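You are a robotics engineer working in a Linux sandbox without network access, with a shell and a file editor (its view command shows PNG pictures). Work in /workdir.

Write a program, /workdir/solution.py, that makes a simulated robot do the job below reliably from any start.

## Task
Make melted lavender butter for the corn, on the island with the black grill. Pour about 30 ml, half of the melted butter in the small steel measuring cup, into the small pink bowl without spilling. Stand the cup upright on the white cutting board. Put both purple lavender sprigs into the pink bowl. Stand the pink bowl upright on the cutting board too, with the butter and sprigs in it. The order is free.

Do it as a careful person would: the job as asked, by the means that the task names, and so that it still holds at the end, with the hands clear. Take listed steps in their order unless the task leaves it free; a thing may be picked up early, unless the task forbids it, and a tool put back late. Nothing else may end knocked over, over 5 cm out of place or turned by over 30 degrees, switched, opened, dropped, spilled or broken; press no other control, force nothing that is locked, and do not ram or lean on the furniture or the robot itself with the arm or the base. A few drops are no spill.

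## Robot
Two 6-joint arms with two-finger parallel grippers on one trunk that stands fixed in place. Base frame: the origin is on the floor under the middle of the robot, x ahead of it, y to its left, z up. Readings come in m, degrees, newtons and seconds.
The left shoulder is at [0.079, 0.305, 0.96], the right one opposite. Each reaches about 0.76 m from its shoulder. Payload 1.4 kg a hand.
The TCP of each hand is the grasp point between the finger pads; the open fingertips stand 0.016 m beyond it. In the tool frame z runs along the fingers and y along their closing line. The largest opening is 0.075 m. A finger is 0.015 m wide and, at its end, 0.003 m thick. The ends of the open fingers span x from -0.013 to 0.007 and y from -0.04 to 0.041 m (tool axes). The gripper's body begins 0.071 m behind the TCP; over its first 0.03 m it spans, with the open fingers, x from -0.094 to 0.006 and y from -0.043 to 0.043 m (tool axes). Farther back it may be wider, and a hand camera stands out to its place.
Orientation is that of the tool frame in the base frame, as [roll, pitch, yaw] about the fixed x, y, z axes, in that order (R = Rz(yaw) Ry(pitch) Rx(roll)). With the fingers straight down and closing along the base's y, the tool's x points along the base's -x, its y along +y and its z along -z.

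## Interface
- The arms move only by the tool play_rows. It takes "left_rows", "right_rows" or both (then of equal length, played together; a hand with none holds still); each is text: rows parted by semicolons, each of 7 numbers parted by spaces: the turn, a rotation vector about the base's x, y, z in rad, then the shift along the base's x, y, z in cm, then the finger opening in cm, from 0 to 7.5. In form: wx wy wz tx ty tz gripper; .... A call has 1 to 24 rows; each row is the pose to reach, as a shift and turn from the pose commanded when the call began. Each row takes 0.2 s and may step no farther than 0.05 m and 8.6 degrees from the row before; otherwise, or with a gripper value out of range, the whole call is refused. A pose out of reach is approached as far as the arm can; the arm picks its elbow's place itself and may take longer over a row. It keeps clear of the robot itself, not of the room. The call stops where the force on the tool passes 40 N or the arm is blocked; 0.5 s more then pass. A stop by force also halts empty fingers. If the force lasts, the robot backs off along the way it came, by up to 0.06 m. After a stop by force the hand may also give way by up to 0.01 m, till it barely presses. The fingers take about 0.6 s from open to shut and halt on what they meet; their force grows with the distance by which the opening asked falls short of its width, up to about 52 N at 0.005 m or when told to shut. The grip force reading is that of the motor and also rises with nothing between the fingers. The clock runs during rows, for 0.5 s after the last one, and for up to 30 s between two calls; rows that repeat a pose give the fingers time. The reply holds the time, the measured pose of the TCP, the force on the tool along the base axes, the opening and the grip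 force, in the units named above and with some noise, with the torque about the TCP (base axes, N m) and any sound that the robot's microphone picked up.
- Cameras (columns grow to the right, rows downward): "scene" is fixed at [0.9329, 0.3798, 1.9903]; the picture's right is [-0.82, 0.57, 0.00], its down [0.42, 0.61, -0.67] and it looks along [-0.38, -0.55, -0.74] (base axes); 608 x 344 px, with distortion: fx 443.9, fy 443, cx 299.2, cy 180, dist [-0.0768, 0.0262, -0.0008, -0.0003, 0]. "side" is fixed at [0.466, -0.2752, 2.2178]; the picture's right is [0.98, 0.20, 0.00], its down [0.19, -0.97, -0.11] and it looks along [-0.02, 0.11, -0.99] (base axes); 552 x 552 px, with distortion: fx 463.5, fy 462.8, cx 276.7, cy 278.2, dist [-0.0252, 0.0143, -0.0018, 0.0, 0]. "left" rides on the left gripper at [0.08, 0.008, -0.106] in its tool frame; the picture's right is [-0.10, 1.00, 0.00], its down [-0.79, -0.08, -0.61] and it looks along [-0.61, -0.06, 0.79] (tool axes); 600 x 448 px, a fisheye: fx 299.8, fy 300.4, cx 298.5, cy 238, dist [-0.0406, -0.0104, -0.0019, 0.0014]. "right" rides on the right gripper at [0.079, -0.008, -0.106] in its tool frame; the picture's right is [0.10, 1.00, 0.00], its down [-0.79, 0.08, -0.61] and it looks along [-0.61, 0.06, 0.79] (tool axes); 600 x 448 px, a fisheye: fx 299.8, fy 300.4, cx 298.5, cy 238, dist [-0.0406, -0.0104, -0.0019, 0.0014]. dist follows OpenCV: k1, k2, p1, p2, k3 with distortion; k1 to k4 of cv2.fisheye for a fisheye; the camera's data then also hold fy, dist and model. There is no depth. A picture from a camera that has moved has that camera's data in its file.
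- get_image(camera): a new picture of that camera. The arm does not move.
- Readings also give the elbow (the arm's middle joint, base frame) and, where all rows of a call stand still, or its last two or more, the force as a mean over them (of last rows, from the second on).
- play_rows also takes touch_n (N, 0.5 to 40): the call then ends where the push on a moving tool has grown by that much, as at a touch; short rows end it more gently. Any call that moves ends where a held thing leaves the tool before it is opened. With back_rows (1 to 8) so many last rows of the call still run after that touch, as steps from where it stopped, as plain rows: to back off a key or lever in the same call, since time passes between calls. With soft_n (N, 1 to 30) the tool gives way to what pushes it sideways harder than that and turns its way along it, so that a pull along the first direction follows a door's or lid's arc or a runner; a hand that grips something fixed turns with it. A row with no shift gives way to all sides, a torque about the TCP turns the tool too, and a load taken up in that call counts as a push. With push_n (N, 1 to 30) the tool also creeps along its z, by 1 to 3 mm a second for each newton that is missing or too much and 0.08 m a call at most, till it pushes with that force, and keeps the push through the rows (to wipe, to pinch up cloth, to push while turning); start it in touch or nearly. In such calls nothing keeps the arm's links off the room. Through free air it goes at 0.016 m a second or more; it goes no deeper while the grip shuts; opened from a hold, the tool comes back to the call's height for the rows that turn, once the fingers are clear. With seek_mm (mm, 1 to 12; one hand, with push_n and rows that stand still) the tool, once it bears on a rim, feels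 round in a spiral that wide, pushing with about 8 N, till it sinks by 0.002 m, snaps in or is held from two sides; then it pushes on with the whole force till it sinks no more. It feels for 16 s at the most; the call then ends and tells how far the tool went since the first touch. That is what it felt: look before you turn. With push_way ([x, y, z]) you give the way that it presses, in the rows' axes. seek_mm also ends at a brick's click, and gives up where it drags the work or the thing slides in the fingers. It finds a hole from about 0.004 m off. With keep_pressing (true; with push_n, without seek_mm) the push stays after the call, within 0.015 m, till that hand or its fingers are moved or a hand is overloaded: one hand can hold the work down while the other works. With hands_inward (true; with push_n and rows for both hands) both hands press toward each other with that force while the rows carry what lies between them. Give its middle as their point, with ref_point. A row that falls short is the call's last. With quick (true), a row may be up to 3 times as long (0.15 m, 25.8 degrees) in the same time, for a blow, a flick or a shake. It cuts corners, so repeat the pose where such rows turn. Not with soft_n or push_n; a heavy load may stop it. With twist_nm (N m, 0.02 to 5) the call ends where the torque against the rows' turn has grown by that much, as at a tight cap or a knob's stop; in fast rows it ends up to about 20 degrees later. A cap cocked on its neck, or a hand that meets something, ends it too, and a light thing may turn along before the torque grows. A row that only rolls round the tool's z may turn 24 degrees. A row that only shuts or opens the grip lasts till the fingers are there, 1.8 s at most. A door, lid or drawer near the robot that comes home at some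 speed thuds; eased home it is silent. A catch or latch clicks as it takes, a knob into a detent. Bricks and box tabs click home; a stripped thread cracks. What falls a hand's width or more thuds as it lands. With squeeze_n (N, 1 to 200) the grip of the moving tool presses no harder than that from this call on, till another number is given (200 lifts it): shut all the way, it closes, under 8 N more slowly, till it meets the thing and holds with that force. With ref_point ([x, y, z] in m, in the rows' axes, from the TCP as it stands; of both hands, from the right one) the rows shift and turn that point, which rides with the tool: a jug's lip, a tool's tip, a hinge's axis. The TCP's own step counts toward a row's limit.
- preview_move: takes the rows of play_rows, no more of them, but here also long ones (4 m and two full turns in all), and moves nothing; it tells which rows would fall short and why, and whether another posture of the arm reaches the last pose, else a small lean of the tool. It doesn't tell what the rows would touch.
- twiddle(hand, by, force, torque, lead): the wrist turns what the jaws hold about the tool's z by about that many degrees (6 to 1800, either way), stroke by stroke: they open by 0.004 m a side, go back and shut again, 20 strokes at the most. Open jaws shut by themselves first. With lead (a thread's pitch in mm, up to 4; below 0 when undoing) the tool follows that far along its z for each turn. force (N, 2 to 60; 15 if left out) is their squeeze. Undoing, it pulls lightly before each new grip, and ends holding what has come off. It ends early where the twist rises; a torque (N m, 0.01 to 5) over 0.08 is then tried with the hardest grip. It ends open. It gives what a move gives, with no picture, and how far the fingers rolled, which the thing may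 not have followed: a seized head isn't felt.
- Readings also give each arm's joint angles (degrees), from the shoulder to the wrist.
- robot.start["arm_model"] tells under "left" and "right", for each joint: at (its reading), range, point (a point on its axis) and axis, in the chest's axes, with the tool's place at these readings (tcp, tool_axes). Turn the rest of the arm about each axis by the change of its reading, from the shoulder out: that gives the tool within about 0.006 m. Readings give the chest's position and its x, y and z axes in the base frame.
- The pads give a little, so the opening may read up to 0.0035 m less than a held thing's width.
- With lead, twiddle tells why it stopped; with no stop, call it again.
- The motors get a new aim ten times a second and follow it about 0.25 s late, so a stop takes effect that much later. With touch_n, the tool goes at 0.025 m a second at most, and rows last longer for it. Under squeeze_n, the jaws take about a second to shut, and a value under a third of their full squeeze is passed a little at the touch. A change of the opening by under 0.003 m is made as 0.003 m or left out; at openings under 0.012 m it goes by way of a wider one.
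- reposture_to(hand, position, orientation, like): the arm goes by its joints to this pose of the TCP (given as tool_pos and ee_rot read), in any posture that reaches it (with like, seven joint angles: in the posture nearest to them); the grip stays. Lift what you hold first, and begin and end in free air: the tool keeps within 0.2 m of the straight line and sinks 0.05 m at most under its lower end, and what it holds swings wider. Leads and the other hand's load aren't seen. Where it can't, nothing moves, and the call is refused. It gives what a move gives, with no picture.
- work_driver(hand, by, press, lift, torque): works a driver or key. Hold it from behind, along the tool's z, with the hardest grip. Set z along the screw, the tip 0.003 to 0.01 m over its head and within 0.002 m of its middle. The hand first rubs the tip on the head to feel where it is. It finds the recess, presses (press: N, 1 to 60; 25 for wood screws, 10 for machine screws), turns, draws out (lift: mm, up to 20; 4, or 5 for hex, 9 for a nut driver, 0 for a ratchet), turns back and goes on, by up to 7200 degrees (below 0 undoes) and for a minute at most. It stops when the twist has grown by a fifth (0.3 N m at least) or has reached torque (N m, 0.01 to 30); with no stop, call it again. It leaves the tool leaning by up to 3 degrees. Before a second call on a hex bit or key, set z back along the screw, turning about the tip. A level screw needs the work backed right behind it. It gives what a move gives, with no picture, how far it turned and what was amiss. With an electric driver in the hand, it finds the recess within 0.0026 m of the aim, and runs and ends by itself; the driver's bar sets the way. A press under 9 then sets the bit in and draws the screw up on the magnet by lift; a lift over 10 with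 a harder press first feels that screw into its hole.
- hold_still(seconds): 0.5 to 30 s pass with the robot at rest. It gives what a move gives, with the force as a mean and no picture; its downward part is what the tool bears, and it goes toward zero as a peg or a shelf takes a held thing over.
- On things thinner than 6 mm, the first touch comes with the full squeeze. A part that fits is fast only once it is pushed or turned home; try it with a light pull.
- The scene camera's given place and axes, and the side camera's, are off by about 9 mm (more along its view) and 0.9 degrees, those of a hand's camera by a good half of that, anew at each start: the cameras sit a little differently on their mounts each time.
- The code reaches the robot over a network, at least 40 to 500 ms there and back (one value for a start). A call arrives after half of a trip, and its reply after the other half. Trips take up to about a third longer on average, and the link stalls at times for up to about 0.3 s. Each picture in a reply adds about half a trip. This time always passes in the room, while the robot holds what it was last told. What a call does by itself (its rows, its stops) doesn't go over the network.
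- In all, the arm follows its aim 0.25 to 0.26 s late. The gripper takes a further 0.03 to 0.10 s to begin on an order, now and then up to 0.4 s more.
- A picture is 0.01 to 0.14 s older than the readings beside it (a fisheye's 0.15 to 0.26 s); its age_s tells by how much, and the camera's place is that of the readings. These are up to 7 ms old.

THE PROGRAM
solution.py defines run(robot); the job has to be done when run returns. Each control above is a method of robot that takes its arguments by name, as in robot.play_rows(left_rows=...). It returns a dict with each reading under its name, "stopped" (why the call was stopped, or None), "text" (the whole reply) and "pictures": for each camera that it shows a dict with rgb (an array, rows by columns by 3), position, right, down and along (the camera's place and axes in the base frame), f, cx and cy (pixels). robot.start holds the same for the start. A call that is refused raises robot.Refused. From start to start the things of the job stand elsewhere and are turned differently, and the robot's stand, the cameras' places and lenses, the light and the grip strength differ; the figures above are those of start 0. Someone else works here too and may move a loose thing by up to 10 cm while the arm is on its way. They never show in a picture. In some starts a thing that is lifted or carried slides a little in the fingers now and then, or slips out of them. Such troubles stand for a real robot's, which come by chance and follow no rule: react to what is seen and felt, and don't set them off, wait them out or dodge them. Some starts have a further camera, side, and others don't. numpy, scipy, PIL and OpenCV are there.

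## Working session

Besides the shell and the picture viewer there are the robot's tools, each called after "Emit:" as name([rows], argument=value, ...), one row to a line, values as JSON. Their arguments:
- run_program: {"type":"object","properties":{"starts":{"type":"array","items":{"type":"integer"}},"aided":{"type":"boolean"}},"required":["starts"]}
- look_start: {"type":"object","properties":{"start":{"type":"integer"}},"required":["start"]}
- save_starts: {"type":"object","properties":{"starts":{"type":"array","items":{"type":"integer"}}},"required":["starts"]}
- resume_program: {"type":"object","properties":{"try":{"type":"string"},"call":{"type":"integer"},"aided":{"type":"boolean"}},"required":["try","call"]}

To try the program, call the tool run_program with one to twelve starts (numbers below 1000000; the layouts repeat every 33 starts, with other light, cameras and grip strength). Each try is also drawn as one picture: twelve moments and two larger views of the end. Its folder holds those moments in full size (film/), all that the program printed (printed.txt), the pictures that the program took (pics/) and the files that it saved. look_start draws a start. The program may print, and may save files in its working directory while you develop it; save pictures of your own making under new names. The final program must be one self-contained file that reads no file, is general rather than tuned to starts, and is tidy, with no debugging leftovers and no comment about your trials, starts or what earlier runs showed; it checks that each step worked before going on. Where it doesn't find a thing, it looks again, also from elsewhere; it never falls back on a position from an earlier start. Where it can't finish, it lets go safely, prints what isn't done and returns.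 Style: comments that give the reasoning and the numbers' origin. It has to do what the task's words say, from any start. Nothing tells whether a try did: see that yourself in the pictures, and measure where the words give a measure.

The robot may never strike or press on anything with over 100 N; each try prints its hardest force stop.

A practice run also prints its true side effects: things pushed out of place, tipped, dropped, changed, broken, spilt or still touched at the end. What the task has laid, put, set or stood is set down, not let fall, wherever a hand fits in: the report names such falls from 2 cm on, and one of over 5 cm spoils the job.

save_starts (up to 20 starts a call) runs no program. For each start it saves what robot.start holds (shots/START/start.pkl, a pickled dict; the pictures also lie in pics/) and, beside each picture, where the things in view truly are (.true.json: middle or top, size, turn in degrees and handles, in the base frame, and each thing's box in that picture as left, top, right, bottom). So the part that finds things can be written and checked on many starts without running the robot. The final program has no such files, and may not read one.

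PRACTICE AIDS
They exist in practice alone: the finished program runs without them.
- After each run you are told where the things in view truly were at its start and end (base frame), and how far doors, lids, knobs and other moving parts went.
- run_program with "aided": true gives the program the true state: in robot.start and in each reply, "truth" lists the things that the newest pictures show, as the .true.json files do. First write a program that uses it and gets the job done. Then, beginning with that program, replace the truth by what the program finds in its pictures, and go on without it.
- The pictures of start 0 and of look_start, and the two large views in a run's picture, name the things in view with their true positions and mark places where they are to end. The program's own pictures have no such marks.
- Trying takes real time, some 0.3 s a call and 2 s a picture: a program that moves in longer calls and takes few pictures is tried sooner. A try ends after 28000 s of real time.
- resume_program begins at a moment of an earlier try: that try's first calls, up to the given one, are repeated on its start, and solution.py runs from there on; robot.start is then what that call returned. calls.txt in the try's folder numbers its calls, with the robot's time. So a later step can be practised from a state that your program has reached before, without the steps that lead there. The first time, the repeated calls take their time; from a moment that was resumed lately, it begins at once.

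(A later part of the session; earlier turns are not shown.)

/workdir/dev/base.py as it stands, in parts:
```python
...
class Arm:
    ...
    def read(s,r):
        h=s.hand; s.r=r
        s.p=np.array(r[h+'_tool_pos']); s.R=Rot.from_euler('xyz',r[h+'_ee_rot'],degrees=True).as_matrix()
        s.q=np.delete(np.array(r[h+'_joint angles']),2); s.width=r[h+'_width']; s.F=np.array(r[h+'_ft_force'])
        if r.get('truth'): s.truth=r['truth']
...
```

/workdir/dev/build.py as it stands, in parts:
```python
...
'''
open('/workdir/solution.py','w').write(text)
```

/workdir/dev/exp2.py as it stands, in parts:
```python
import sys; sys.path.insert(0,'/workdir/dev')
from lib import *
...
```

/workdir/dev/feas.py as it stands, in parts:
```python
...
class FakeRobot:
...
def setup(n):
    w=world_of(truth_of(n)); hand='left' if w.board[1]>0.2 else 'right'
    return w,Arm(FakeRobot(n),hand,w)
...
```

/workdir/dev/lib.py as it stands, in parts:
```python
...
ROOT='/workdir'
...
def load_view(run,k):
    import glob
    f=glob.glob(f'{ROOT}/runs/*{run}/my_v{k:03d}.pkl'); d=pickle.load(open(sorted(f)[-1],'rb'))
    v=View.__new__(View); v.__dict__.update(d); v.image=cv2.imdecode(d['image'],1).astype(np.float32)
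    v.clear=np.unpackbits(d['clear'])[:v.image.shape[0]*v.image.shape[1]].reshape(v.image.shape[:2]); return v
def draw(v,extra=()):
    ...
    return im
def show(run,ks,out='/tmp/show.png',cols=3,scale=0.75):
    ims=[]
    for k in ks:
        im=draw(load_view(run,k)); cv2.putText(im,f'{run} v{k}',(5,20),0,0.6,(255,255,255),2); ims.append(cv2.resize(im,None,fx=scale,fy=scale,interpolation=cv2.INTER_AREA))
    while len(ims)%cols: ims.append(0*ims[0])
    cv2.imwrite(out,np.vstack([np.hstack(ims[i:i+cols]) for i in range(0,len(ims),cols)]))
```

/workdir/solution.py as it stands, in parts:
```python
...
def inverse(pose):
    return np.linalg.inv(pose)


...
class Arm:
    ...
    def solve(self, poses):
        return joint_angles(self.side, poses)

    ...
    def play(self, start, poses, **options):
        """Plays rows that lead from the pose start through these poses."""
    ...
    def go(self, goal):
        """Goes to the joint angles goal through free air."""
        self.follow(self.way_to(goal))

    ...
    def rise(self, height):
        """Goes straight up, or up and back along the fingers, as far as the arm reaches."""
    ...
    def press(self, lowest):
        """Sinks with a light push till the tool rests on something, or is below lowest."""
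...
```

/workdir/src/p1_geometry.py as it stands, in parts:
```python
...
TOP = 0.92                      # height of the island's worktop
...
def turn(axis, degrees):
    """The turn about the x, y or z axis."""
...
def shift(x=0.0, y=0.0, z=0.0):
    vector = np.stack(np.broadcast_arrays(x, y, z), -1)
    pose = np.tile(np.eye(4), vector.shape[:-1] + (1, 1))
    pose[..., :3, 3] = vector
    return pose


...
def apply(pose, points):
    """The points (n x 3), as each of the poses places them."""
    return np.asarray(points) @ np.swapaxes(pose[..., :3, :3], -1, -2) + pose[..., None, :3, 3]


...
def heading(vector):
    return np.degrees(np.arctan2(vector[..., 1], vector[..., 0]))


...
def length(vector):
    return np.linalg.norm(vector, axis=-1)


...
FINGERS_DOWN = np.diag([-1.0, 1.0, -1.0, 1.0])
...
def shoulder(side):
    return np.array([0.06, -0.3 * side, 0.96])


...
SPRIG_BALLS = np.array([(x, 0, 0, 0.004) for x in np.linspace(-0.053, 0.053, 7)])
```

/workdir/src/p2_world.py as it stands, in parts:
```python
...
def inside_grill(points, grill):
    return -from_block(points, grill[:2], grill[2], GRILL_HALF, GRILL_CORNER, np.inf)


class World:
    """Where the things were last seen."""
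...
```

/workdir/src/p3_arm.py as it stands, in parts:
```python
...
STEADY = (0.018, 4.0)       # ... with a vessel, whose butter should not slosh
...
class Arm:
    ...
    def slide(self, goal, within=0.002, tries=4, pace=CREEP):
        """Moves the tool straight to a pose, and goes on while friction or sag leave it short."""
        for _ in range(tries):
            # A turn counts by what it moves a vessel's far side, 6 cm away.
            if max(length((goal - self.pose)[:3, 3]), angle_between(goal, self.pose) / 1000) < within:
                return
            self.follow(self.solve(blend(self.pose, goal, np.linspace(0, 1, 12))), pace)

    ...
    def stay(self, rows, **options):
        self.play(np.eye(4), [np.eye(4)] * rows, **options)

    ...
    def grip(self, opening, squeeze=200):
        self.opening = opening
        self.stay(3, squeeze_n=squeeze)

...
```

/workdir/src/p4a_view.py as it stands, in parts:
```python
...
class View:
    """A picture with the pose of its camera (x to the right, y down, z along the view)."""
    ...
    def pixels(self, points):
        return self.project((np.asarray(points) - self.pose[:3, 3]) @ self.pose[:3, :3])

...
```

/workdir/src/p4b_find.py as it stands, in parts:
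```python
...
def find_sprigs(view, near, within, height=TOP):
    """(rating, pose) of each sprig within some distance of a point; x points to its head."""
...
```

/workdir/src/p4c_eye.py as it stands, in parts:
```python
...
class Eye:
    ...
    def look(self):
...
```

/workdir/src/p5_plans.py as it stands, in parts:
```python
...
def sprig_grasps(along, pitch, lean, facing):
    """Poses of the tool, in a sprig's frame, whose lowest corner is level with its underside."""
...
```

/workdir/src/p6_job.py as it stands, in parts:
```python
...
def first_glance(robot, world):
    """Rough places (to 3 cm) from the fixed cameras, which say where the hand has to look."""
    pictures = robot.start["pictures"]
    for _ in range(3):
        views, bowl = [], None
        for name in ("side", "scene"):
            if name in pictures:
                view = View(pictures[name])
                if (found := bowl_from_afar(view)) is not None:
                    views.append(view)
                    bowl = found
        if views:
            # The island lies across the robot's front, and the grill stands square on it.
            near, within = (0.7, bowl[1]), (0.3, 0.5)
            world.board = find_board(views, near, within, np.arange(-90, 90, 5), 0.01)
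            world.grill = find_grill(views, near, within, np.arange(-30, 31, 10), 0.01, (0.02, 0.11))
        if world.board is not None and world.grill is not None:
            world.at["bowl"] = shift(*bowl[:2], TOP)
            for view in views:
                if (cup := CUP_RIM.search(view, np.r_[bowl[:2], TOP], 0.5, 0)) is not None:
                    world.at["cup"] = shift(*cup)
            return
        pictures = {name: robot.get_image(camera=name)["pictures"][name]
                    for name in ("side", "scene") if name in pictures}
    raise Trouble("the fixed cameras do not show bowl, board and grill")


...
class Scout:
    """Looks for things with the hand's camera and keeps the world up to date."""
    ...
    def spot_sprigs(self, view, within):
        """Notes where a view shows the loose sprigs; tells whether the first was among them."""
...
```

```bash
cd /workdir; cat > /tmp/s2.py <<'E'
import sys; sys.path.insert(0,'/workdir/dev')
from feas import *
ims=[]
for n in (2,6,16,18,20,26,27,7):
    w,arm=setup(n)
    for s in w.sprigs:
        ends=apply(s,SPRIG_BALLS[[0,3,6],:3]); d=s[:2,3]-shoulder(arm.side)[:2]
        print(n,arm.name,s[:2,3],f'yaw {heading(s[:2,0]):.0f} reach {length(d):.3f} dir {heading(d):.0f} grill dist tail/mid/head',-inside_grill(ends,w.grill), 'edge',ends[:,0]-(w.board[0]-0.42))
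    v=View(FakeRobot(n).start['pictures']['side']); c=v.pixels([[w.board[0]-0.32,w.board[1]+0.28,TOP]])[0].astype(int)
    im=np.pad(FakeRobot(n).start['pictures']['side']['rgb'],((60,60),(60,60),(0,0)))[c[1]:c[1]+120,c[0]:c[0]+120,::-1]
    im=cv2.resize(im,None,fx=2.7,fy=2.7,interpolation=cv2.INTER_CUBIC); cv2.putText(im,str(n),(5,20),0,0.7,(255,255,255),2); ims.append(im)
cv2.imwrite('/tmp/show.png',np.vstack([np.hstack(ims[:4]),np.hstack(ims[4:])]))
E
python3 /tmp/s2.py
```

```text
2 left [0.328 0.811] yaw -7 reach 0.577 dir 62 grill dist tail/mid/head [0.08   0.0542 0.0475] edge [-0.0206  0.032   0.0846]
2 left [0.347 0.72 ] yaw 54 reach 0.509 dir 56 grill dist tail/mid/head [0.1843 0.1355 0.0893] edge [0.0198 0.051  0.0822]
6 left [0.345 0.81 ] yaw 176 reach 0.584 dir 61 grill dist tail/mid/head [0.0457 0.0486 0.0715] edge [ 0.1019  0.049  -0.0039]
6 left [0.338 0.735] yaw -40 reach 0.516 dir 57 grill dist tail/mid/head [0.1056 0.1227 0.1512] edge [0.0014 0.042  0.0826]
16 right [ 0.327 -0.305] yaw -180 reach 0.267 dir -1 grill dist tail/mid/head [0.0571 0.0692 0.0975] edge [ 0.084  0.031 -0.022]
16 right [ 0.435 -0.283] yaw 179 reach 0.375 dir 3 grill dist tail/mid/head [0.0359 0.035  0.0341] edge [0.192 0.139 0.086]
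18 left [0.341 0.683] yaw 161 reach 0.475 dir 54 grill dist tail/mid/head [0.1863 0.1729 0.1705] edge [ 0.0951  0.045  -0.0051]
18 left [0.347 0.773] yaw 130 reach 0.553 dir 59 grill dist tail/mid/head [0.1196 0.0836 0.0594] edge [0.0851 0.051  0.0169]
20 left [0.356 0.817] yaw -171 reach 0.596 dir 60 grill dist tail/mid/head [0.0267 0.0388 0.0686] edge [0.1123 0.06   0.0077]
20 left [0.342 0.731] yaw -20 reach 0.515 dir 57 grill dist tail/mid/head [0.1256 0.1257 0.1391] edge [-0.0038  0.046   0.0958]
26 right [0.453 0.165] yaw 179 reach 0.609 dir 50 grill dist tail/mid/head [0.0379 0.037  0.0415] edge [0.16  0.107 0.054]
26 right [0.39  0.076] yaw -7 reach 0.500 dir 49 grill dist tail/mid/head [0.1427 0.131  0.1325] edge [-0.0086  0.044   0.0966]
27 right [0.443 0.171] yaw 0 reach 0.607 dir 51 grill dist tail/mid/head [0.0402 0.031  0.031 ] edge [0.044 0.097 0.15 ]
27 right [0.397 0.088] yaw 40 reach 0.514 dir 49 grill dist tail/mid/head [0.1615 0.1178 0.0799] edge [0.0104 0.051  0.0916]
7 left [0.327 0.795] yaw -180 reach 0.562 dir 62 grill dist tail/mid/head [0.0571 0.0692 0.0975] edge [ 0.084  0.031 -0.022]
7 left [0.316 0.715] yaw 84 reach 0.488 dir 58 grill dist tail/mid/head [0.2    0.1479 0.0965] edge [0.0145 0.02   0.0255]
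```

View /tmp/show.png

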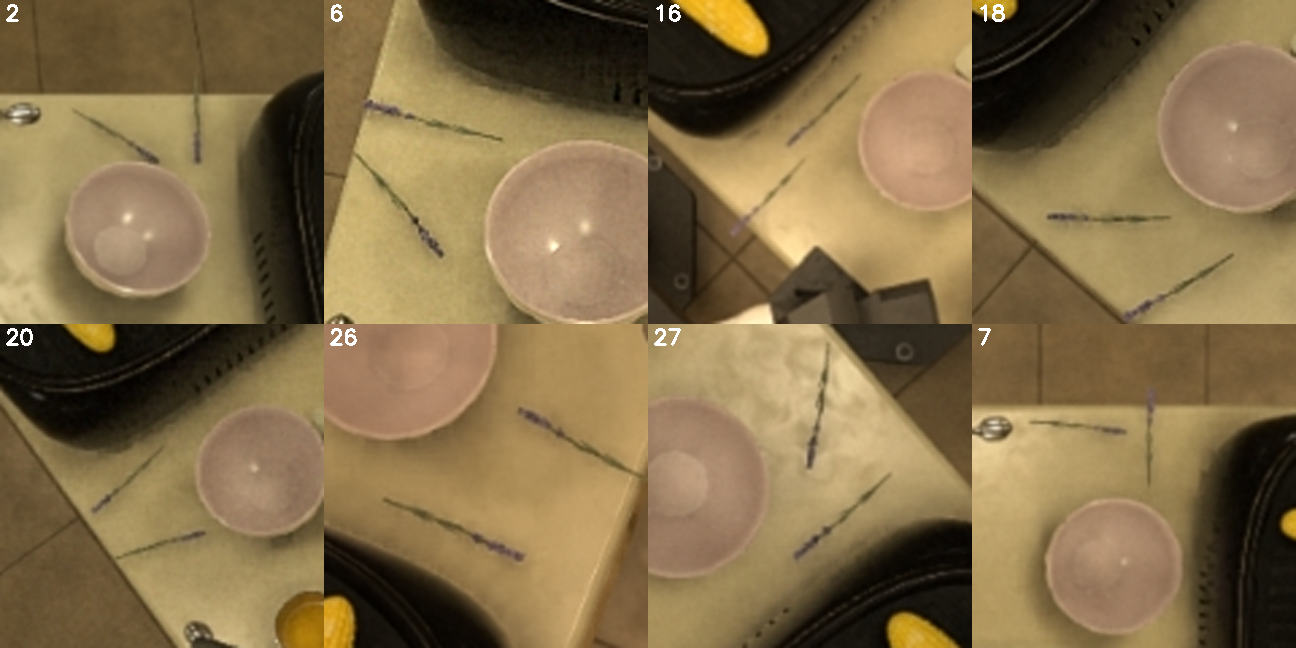

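```bash
cd /workdir; cat src/p1_geometry.py src/p2_world.py src/p3_arm.py > solution.py; cat >> solution.py <<'E'

def run(robot):
    np.set_printoptions(precision=1,suppress=True,linewidth=200)
    arm=Arm(robot,'right',World()); arm.opening=0.013
    arm.offsets=np.array([-0.096,-0.7253,0.2927,1.0484,-2.0697,1.5592])
    arm.slide(shift(z=0.05)@arm.pose,0.005)
    for pitch,lean in ((0,0),(0,10),(0,20),(0,30),(0,-20),(20,0),(40,0),(-20,0),(-40,0),(40,20)):
        R=turn('x',lean)@turn('y',-pitch)@FINGERS_DOWN; out=[]
        pose=shift(0.40,-0.21,TOP+0.035)@R
        arm.slide(pose,0.004,3,STEADY)
        for op in (0.03,0.015,0):
            arm.grip(op,15)
            arm.stay(4,push_n=3,push_way=[0,0,-1]); arm.stay(4,push_n=3,push_way=[0,0,-1])
            P=arm.pose; c=apply(P,[(x,y*(arm.width/2+0.003),0.016) for x in (-0.008,0.007) for y in (-1,1)])
            out.append(f'w{1000*arm.width:.1f} tcp {1000*(P[2,3]-TOP):.1f} low {1000*(c[:,2].min()-TOP):.1f}')
        print(pitch,lean,*out,np.degrees(np.arcsin(arm.pose[2,:2])),sep=' | ')
        arm.slide(shift(z=0.025)@arm.pose,0.005)
E
```

```text
(no output)
```

Emit:
resume_program(try="013_start100", call=123)

```text
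start 100: the program crashed; ended at 410 s after 88 calls; force stops 0; side effects: none; picture: runs/015_start100/film.png
truly, at the start (base frame, m): measuring cup middle [0.453, -0.402, 0.946], turned -159.0 degrees; small bowl middle [0.484, -0.092, 0.957], turned 90.0 degrees; cutting board top [0.716, -0.302, 0.924], turned 90.0 degrees; lavender sprig middle [0.324, -0.119, 0.924], turned -18.0 degrees; pink bowl top [0.484, -0.092, 0.927], turned 90.0 degrees; lavender sprig middle [0.384, -0.088, 0.924], turned -80.0 degrees; dish towel middle [0.449, -0.604, 0.938], its own corners [[0.524, -0.567, 0.934], [0.523, -0.638, 0.927], [0.542, -0.637, 0.939], [0.554, -0.59, 0.926]], 20% lying open; teaspoon middle [0.325, -0.233, 0.928], turned -83.0 degrees; jar cap middle [0.525, -0.509, 1.032], turned 117.0 degrees; electric grill cord middle [0.449, 0.634, 0.93]; lavender jar middle [0.525, -0.509, 0.976], turned 117.0 degrees; corn cob middle [0.428, 0.198, 1.077], turned -90.0 degrees; corn cob middle [0.504, 0.226, 1.076], turned 90.0 degrees; grill plate middle [0.542, 0.228, 1.048], turned 90.0 degrees; chicken thigh middle [0.603, 0.318, 1.066]; electric grill plug middle [0.4, 0.833, 1.015], turned 0.0 degrees
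truly, at the end (base frame, m): measuring cup middle [0.635, -0.415, 0.95], turned -137.0 degrees; small bowl middle [0.484, -0.083, 0.957], turned 91.0 degrees; cutting board top [0.716, -0.302, 0.924], turned 90.0 degrees; lavender sprig middle [0.485, -0.083, 0.959], turned 140.0 degrees; pink bowl top [0.484, -0.083, 0.927], turned 91.0 degrees; lavender sprig middle [0.384, -0.088, 0.924], turned -80.0 degrees; teaspoon middle [0.325, -0.233, 0.928], turned -83.0 degrees; electric grill cord middle [0.449, 0.634, 0.93]; lavender jar middle [0.525, -0.509, 0.976], turned 117.0 degrees; corn cob middle [0.428, 0.198, 1.077], turned -90.0 degrees; cutting board middle [0.716, -0.302, 0.922], turned 89.0 degrees; jar cap middle [0.525, -0.509, 1.032], turned 117.0 degrees; corn cob middle [0.504, 0.226, 1.076], turned 90.0 degrees; grill plate middle [0.542, 0.228, 1.048], turned 90.0 degrees; dish towel middle [0.449, -0.604, 0.938], its own corners [[0.524, -0.567, 0.934], [0.523, -0.638, 0.927], [0.542, -0.637, 0.939], [0.554, -0.59, 0.926]], 20% lying open; chicken thigh middle [0.603, 0.318, 1.066]
0 | 0 | w29.5 tcp 20.1 low 3.9 | w14.6 tcp 19.6 low 3.5 | w0.0 tcp 19.6 low 3.5 | [-0.6  0.3]
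0 | 10 | w30.0 tcp 22.5 low 3.6 | w14.8 tcp 20.7 low 3.1 | w0.0 tcp 19.5 low 3.1 | [-1.2  9.9]
0 | 20 | w30.0 tcp 24.5 low 3.2 | w15.0 tcp 22.0 low 3.3 | w0.0 tcp 18.9 low 2.7 | [-0.8 20. ]
0 | 30 | w30.0 tcp 26.2 low 3.3 | w14.8 tcp 22.5 low 3.4 | w0.0 tcp 18.4 low 3.1 | [-0.1 30.9]
0 | -20 | w30.0 tcp 26.1 low 4.6 | w15.0 tcp 24.5 low 5.6 | w0.8 tcp 23.1 low 6.7 | [ -2.  -21.2]
20 | 0 | w30.0 tcp 20.3 low 2.6 | w15.3 tcp 19.4 low 1.9 | w0.0 tcp 19.1 low 1.6 | [-21.3   0.6]
40 | 0 | w30.0 tcp 18.6 low 1.8 | w14.8 tcp 18.3 low 1.6 | w0.0 tcp 18.2 low 1.6 | [-41.9   0.5]
Traceback (most recent call last):
  File "solution.py", line 542, in run
    arm.slide(pose,0.004,3,STEADY)
    ~~~~~~~~~^^^^^^^^^^^^^^^^^^^^^
  File "solution.py", line 503, in slide
    self.follow(self.solve(blend(self.pose, goal, np.linspace(0, 1, 12))), pace)
    ~~~~~~~~~~~^^^^^^^^^^^^^^^^^^^^^^^^^^^^^^^^^^^^^^^^^^^^^^^^^^^^^^^^^^^^^^^^^
  File "solution.py", line 490, in follow
    self.play(start, rows)
    ~~~~~~~~~^^^^^^^^^^^^^
  File "solution.py", line 459, in play
    raise Trouble("a pose was out of the arm's reach")
<run_path>.Trouble: a pose was out of the arm's reach
```

```bash
cd /workdir; cat > dev/mkexp.py <<'E'
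"""python3 dev/mkexp.py run view body.py: solution.py = sources + a job set up as at that saved view + body (defines exp(job))."""
import sys,subprocess
from lib import *
v=load_view(sys.argv[1],int(sys.argv[2]))
subprocess.run(['python3',ROOT+'/dev/build.py'])
L=lambda a:'np.array('+repr(np.asarray(a).tolist())+')'
s=f'''
def run(robot):
    robot.start['pictures']={{n:robot.get_image(camera=n)['pictures'][n] for n in ['{'right' if v.side==1 else 'left'}']}}
    job=Job(robot); w=job.world; w.unsure=False
    w.board,w.grill,w.posts,w.sprigs={L(v.board)},{L(v.grill)},list({L(v.posts)}),list({L(v.sprigs)})
    w.at={{{','.join(f'"{k}":{L(p)}' for k,p in v.at.items())}}}
    job.arm=Arm(robot,'{'right' if v.side==1 else 'left'}',w); job.arm.offsets={L(v.offsets)}
    job.eye=Eye(robot,job.arm); job.eye.mount={L(v.mount)}; job.eye.white={L(v.white)}; job.scout=Scout(job.eye)
    exp(job)
'''
open(ROOT+'/solution.py','a').write(s+open(sys.argv[3]).read())
E
cat > /tmp/e1.py <<'E'
def exp(job):
    arm,w,scout=job.arm,job.world,job.scout
    arm.rise(0.08)
    for pitch,lean,mode in ((10,20,'fixed'),(10,25,'fixed'),(30,20,'fixed'),(10,15,'old'),(10,10,'old'),(10,30,'fixed'),(10,25,'rake'),(30,25,'rake')):
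        grasp=sprig_grasps(np.array(0.),np.array(pitch),np.array(lean),np.array(0))
        grasp=sprig_grasps(np.array(0.),np.array(-pitch if pitch==10 else pitch),np.array(lean),np.array(0 if pitch==10 else 180))
        arm.opening=0.024
        arm.go(arm.solve(shift(z=SPRIG_HOVER)@w.sprigs[0]@grasp)); ok=scout.spot_sprigs(job.eye.look(),0.13); s=w.sprigs[0]; tool=s@grasp
        down=np.sign(tool[2,1])*-1*tool[:3,1]
        print(pitch,lean,mode,ok,s[:2,3],round(heading(s[:2,0])),end=' ')
        if mode=='rake':
            arm.grip(0,15); back=np.r_[down[:2]/length(down[:2]),0]
            tool=shift(*-0.013*back)@tool
            arm.slide(shift(z=0.014)@tool,0.0015,pace=STEADY); arm.press(tool[2,3]-0.008)
            arm.play(np.eye(4),[shift(*back*0.004*k) for k in range(1,11)],push_n=3,push_way=[0,0,-1])
            print('raked',(inverse(s)@arm.pose@inverse(grasp))[:3,3]); arm.rise(0.06); continue
        if mode=='old':
            arm.slide(shift(z=0.014)@tool,0.0015,pace=STEADY)
            for o in (0.013,0): arm.press(tool[2,3]-0.008); arm.grip(o,15)
        else:
            tool=shift(*-0.003*down)@tool
            arm.slide(shift(z=0.014)@tool,0.0015,pace=STEADY)
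            arm.press(tool[2,3]-0.008); arm.grip(0.015,15); arm.press(tool[2,3]-0.008)
            print((inverse(s)@arm.pose@inverse(grasp))[:3,3],end=' ')
            arm.opening=0; arm.play(np.eye(4),[shift(*down*0.004+[0,0,-0.008])]*5,squeeze_n=8)
        print((inverse(s)@arm.pose@inverse(grasp))[:3,3],'width',round(arm.width,4),end=' ')
        p=arm.pose; arm.slide(shift(z=0.02)@p,0.004); print('lifted',round(arm.width,4))
        arm.slide(shift(z=0.002)@p,0.003); arm.grip(0.024); arm.rise(0.06)
    scout.spot_sprigs(job.eye.look(),0.13); print(w.sprigs[0][:2,3])
E
cd dev; python3 mkexp.py 013_start100 25 /tmp/e1.py; grep -n "" ../runs/013_start100/calls.txt | sed -n '114,122p'; python3 -c "
from lib import *
print(load_view('013_start100',25).sprigs)"
```

```text
114:114 241.7 s play_rows
115:115 243.3 s play_rows
116:116 245.6 s play_rows
117:117 246.7 s hold_still
118:118 246.8 s get_image
119:119 250.7 s play_rows
120:120 251.6 s play_rows
121:121 253.0 s play_rows
122:122 254.4 s play_rows
[array([[ 0.1736,  0.9848,  0.    ,  0.38  ],
       [-0.9848,  0.1736,  0.    , -0.0814],
       [ 0.    ,  0.    ,  1.    ,  0.924 ],
       [ 0.    ,  0.    ,  0.    ,  1.    ]])]
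```

Emit:
resume_program(try="013_start100", call=122)

```text
start 100: the program crashed; ended at 401 s after 81 calls; force stops 0; side effects: pink bowl is still touched; picture: runs/016_start100/film.png
truly, at the start (base frame, m): measuring cup middle [0.453, -0.402, 0.946], turned -159.0 degrees; small bowl middle [0.484, -0.092, 0.957], turned 90.0 degrees; cutting board top [0.716, -0.302, 0.924], turned 90.0 degrees; lavender sprig middle [0.324, -0.119, 0.924], turned -18.0 degrees; pink bowl top [0.484, -0.092, 0.927], turned 90.0 degrees; lavender sprig middle [0.384, -0.088, 0.924], turned -80.0 degrees; dish towel middle [0.449, -0.604, 0.938], its own corners [[0.524, -0.567, 0.934], [0.523, -0.638, 0.927], [0.542, -0.637, 0.939], [0.554, -0.59, 0.926]], 20% lying open; teaspoon middle [0.325, -0.233, 0.928], turned -83.0 degrees; jar cap middle [0.525, -0.509, 1.032], turned 117.0 degrees; electric grill cord middle [0.449, 0.634, 0.93]; lavender jar middle [0.525, -0.509, 0.976], turned 117.0 degrees; corn cob middle [0.428, 0.198, 1.077], turned -90.0 degrees; corn cob middle [0.504, 0.226, 1.076], turned 90.0 degrees; grill plate middle [0.542, 0.228, 1.048], turned 90.0 degrees; chicken thigh middle [0.603, 0.318, 1.066]; electric grill plug middle [0.4, 0.833, 1.015], turned 0.0 degrees
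truly, at the end (base frame, m): measuring cup middle [0.635, -0.415, 0.95], turned -137.0 degrees; small bowl middle [0.499, -0.091, 0.957], turned 89.0 degrees; cutting board top [0.716, -0.302, 0.924], turned 90.0 degrees; lavender sprig middle [0.499, -0.092, 0.96], turned 138.0 degrees; pink bowl top [0.499, -0.091, 0.927], turned 89.0 degrees; lavender sprig middle [0.41, -0.079, 0.924], turned -90.0 degrees; teaspoon middle [0.325, -0.233, 0.928], turned -83.0 degrees; chicken drumstick middle [0.579, 0.146, 1.066]; electric grill cord middle [0.449, 0.634, 0.93]; corn cob middle [0.428, 0.198, 1.077], turned -90.0 degrees; corn cob middle [0.504, 0.226, 1.076], turned 90.0 degrees; electric grill middle [0.542, 0.228, 0.98], turned 90.0 degrees; grill plate middle [0.542, 0.228, 1.048], turned 90.0 degrees; chicken thigh middle [0.652, 0.141, 1.065]; cutting board middle [0.716, -0.302, 0.922], turned 89.0 degrees; chicken thigh middle [0.603, 0.318, 1.066]
10 20 fixed False [ 0.38   -0.0814] -80 [0.0005 0.0039 0.0074] [-0.0023  0.0088  0.0061] width 0.0 lifted 0.0
10 25 fixed False [ 0.38   -0.0814] -80 [-0.002   0.0053  0.0079] [-0.0032  0.0039  0.0037] width 0.0 lifted 0.0
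30 20 fixed True [ 0.3905 -0.0711] -84 [0.001  0.0032 0.0071] [-0.0031  0.0064  0.0067] width 0.0 lifted 0.0
10 15 old False [ 0.3905 -0.0711] -84 [-0.0043  0.0086  0.0068] width 0.0008 lifted 0.0008
10 10 old True [ 0.4041 -0.068 ] -92 Traceback (most recent call last):
  File "<frozen runpy>", line 203, in _run_module_as_main
  File "<frozen runpy>", line 88, in _run_code
  File "solution.py", line 1934, in run
    exp(job)
    ~~~^^^^^
  File "solution.py", line 1952, in exp
    arm.slide(shift(z=0.014)@tool,0.0015,pace=STEADY)
    ~~~~~~~~~^^^^^^^^^^^^^^^^^^^^^^^^^^^^^^^^^^^^^^^^
  File "solution.py", line 503, in slide
    self.follow(self.solve(blend(self.pose, goal, np.linspace(0, 1, 12))), pace)
    ~~~~~~~~~~~^^^^^^^^^^^^^^^^^^^^^^^^^^^^^^^^^^^^^^^^^^^^^^^^^^^^^^^^^^^^^^^^^
  File "solution.py", line 490, in follow
    self.play(start, rows)
    ~~~~~~~~~^^^^^^^^^^^^^
  File "solution.py", line 459, in play
    raise Trouble("a pose was out of the arm's reach")
<run_path>.Trouble: a pose was out of the arm's reach
```

```bash
cd /workdir/dev; python3 -c "
from lib import *
ims=[]
for run,k in (('016_start100',0),('016_start100',1),('016_start100',2),('016_start100',3),('013_start101',28),('013_start101',29)):
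    v=load_view(run,k); F=find_sprigs(v,v.sprigs[0][:3,3],0.13); print(run,k,[(round(float(r),2),p[:2,3]) for r,p in F])
    im=draw(v); im[v.clear==0]=im[v.clear==0]*0.6+np.array([60,0,0]); ims.append(cv2.resize(im,None,fx=0.75,fy=0.75,interpolation=cv2.INTER_AREA))
cv2.imwrite('/tmp/show.png',np.vstack([np.hstack(ims[:3]),np.hstack(ims[3:])]))"
```

```text
016_start100 0 []
016_start100 1 []
016_start100 2 [(0.98, array([ 0.3905, -0.0711]))]
016_start100 3 []
013_start101 28 []
013_start101 29 []
```

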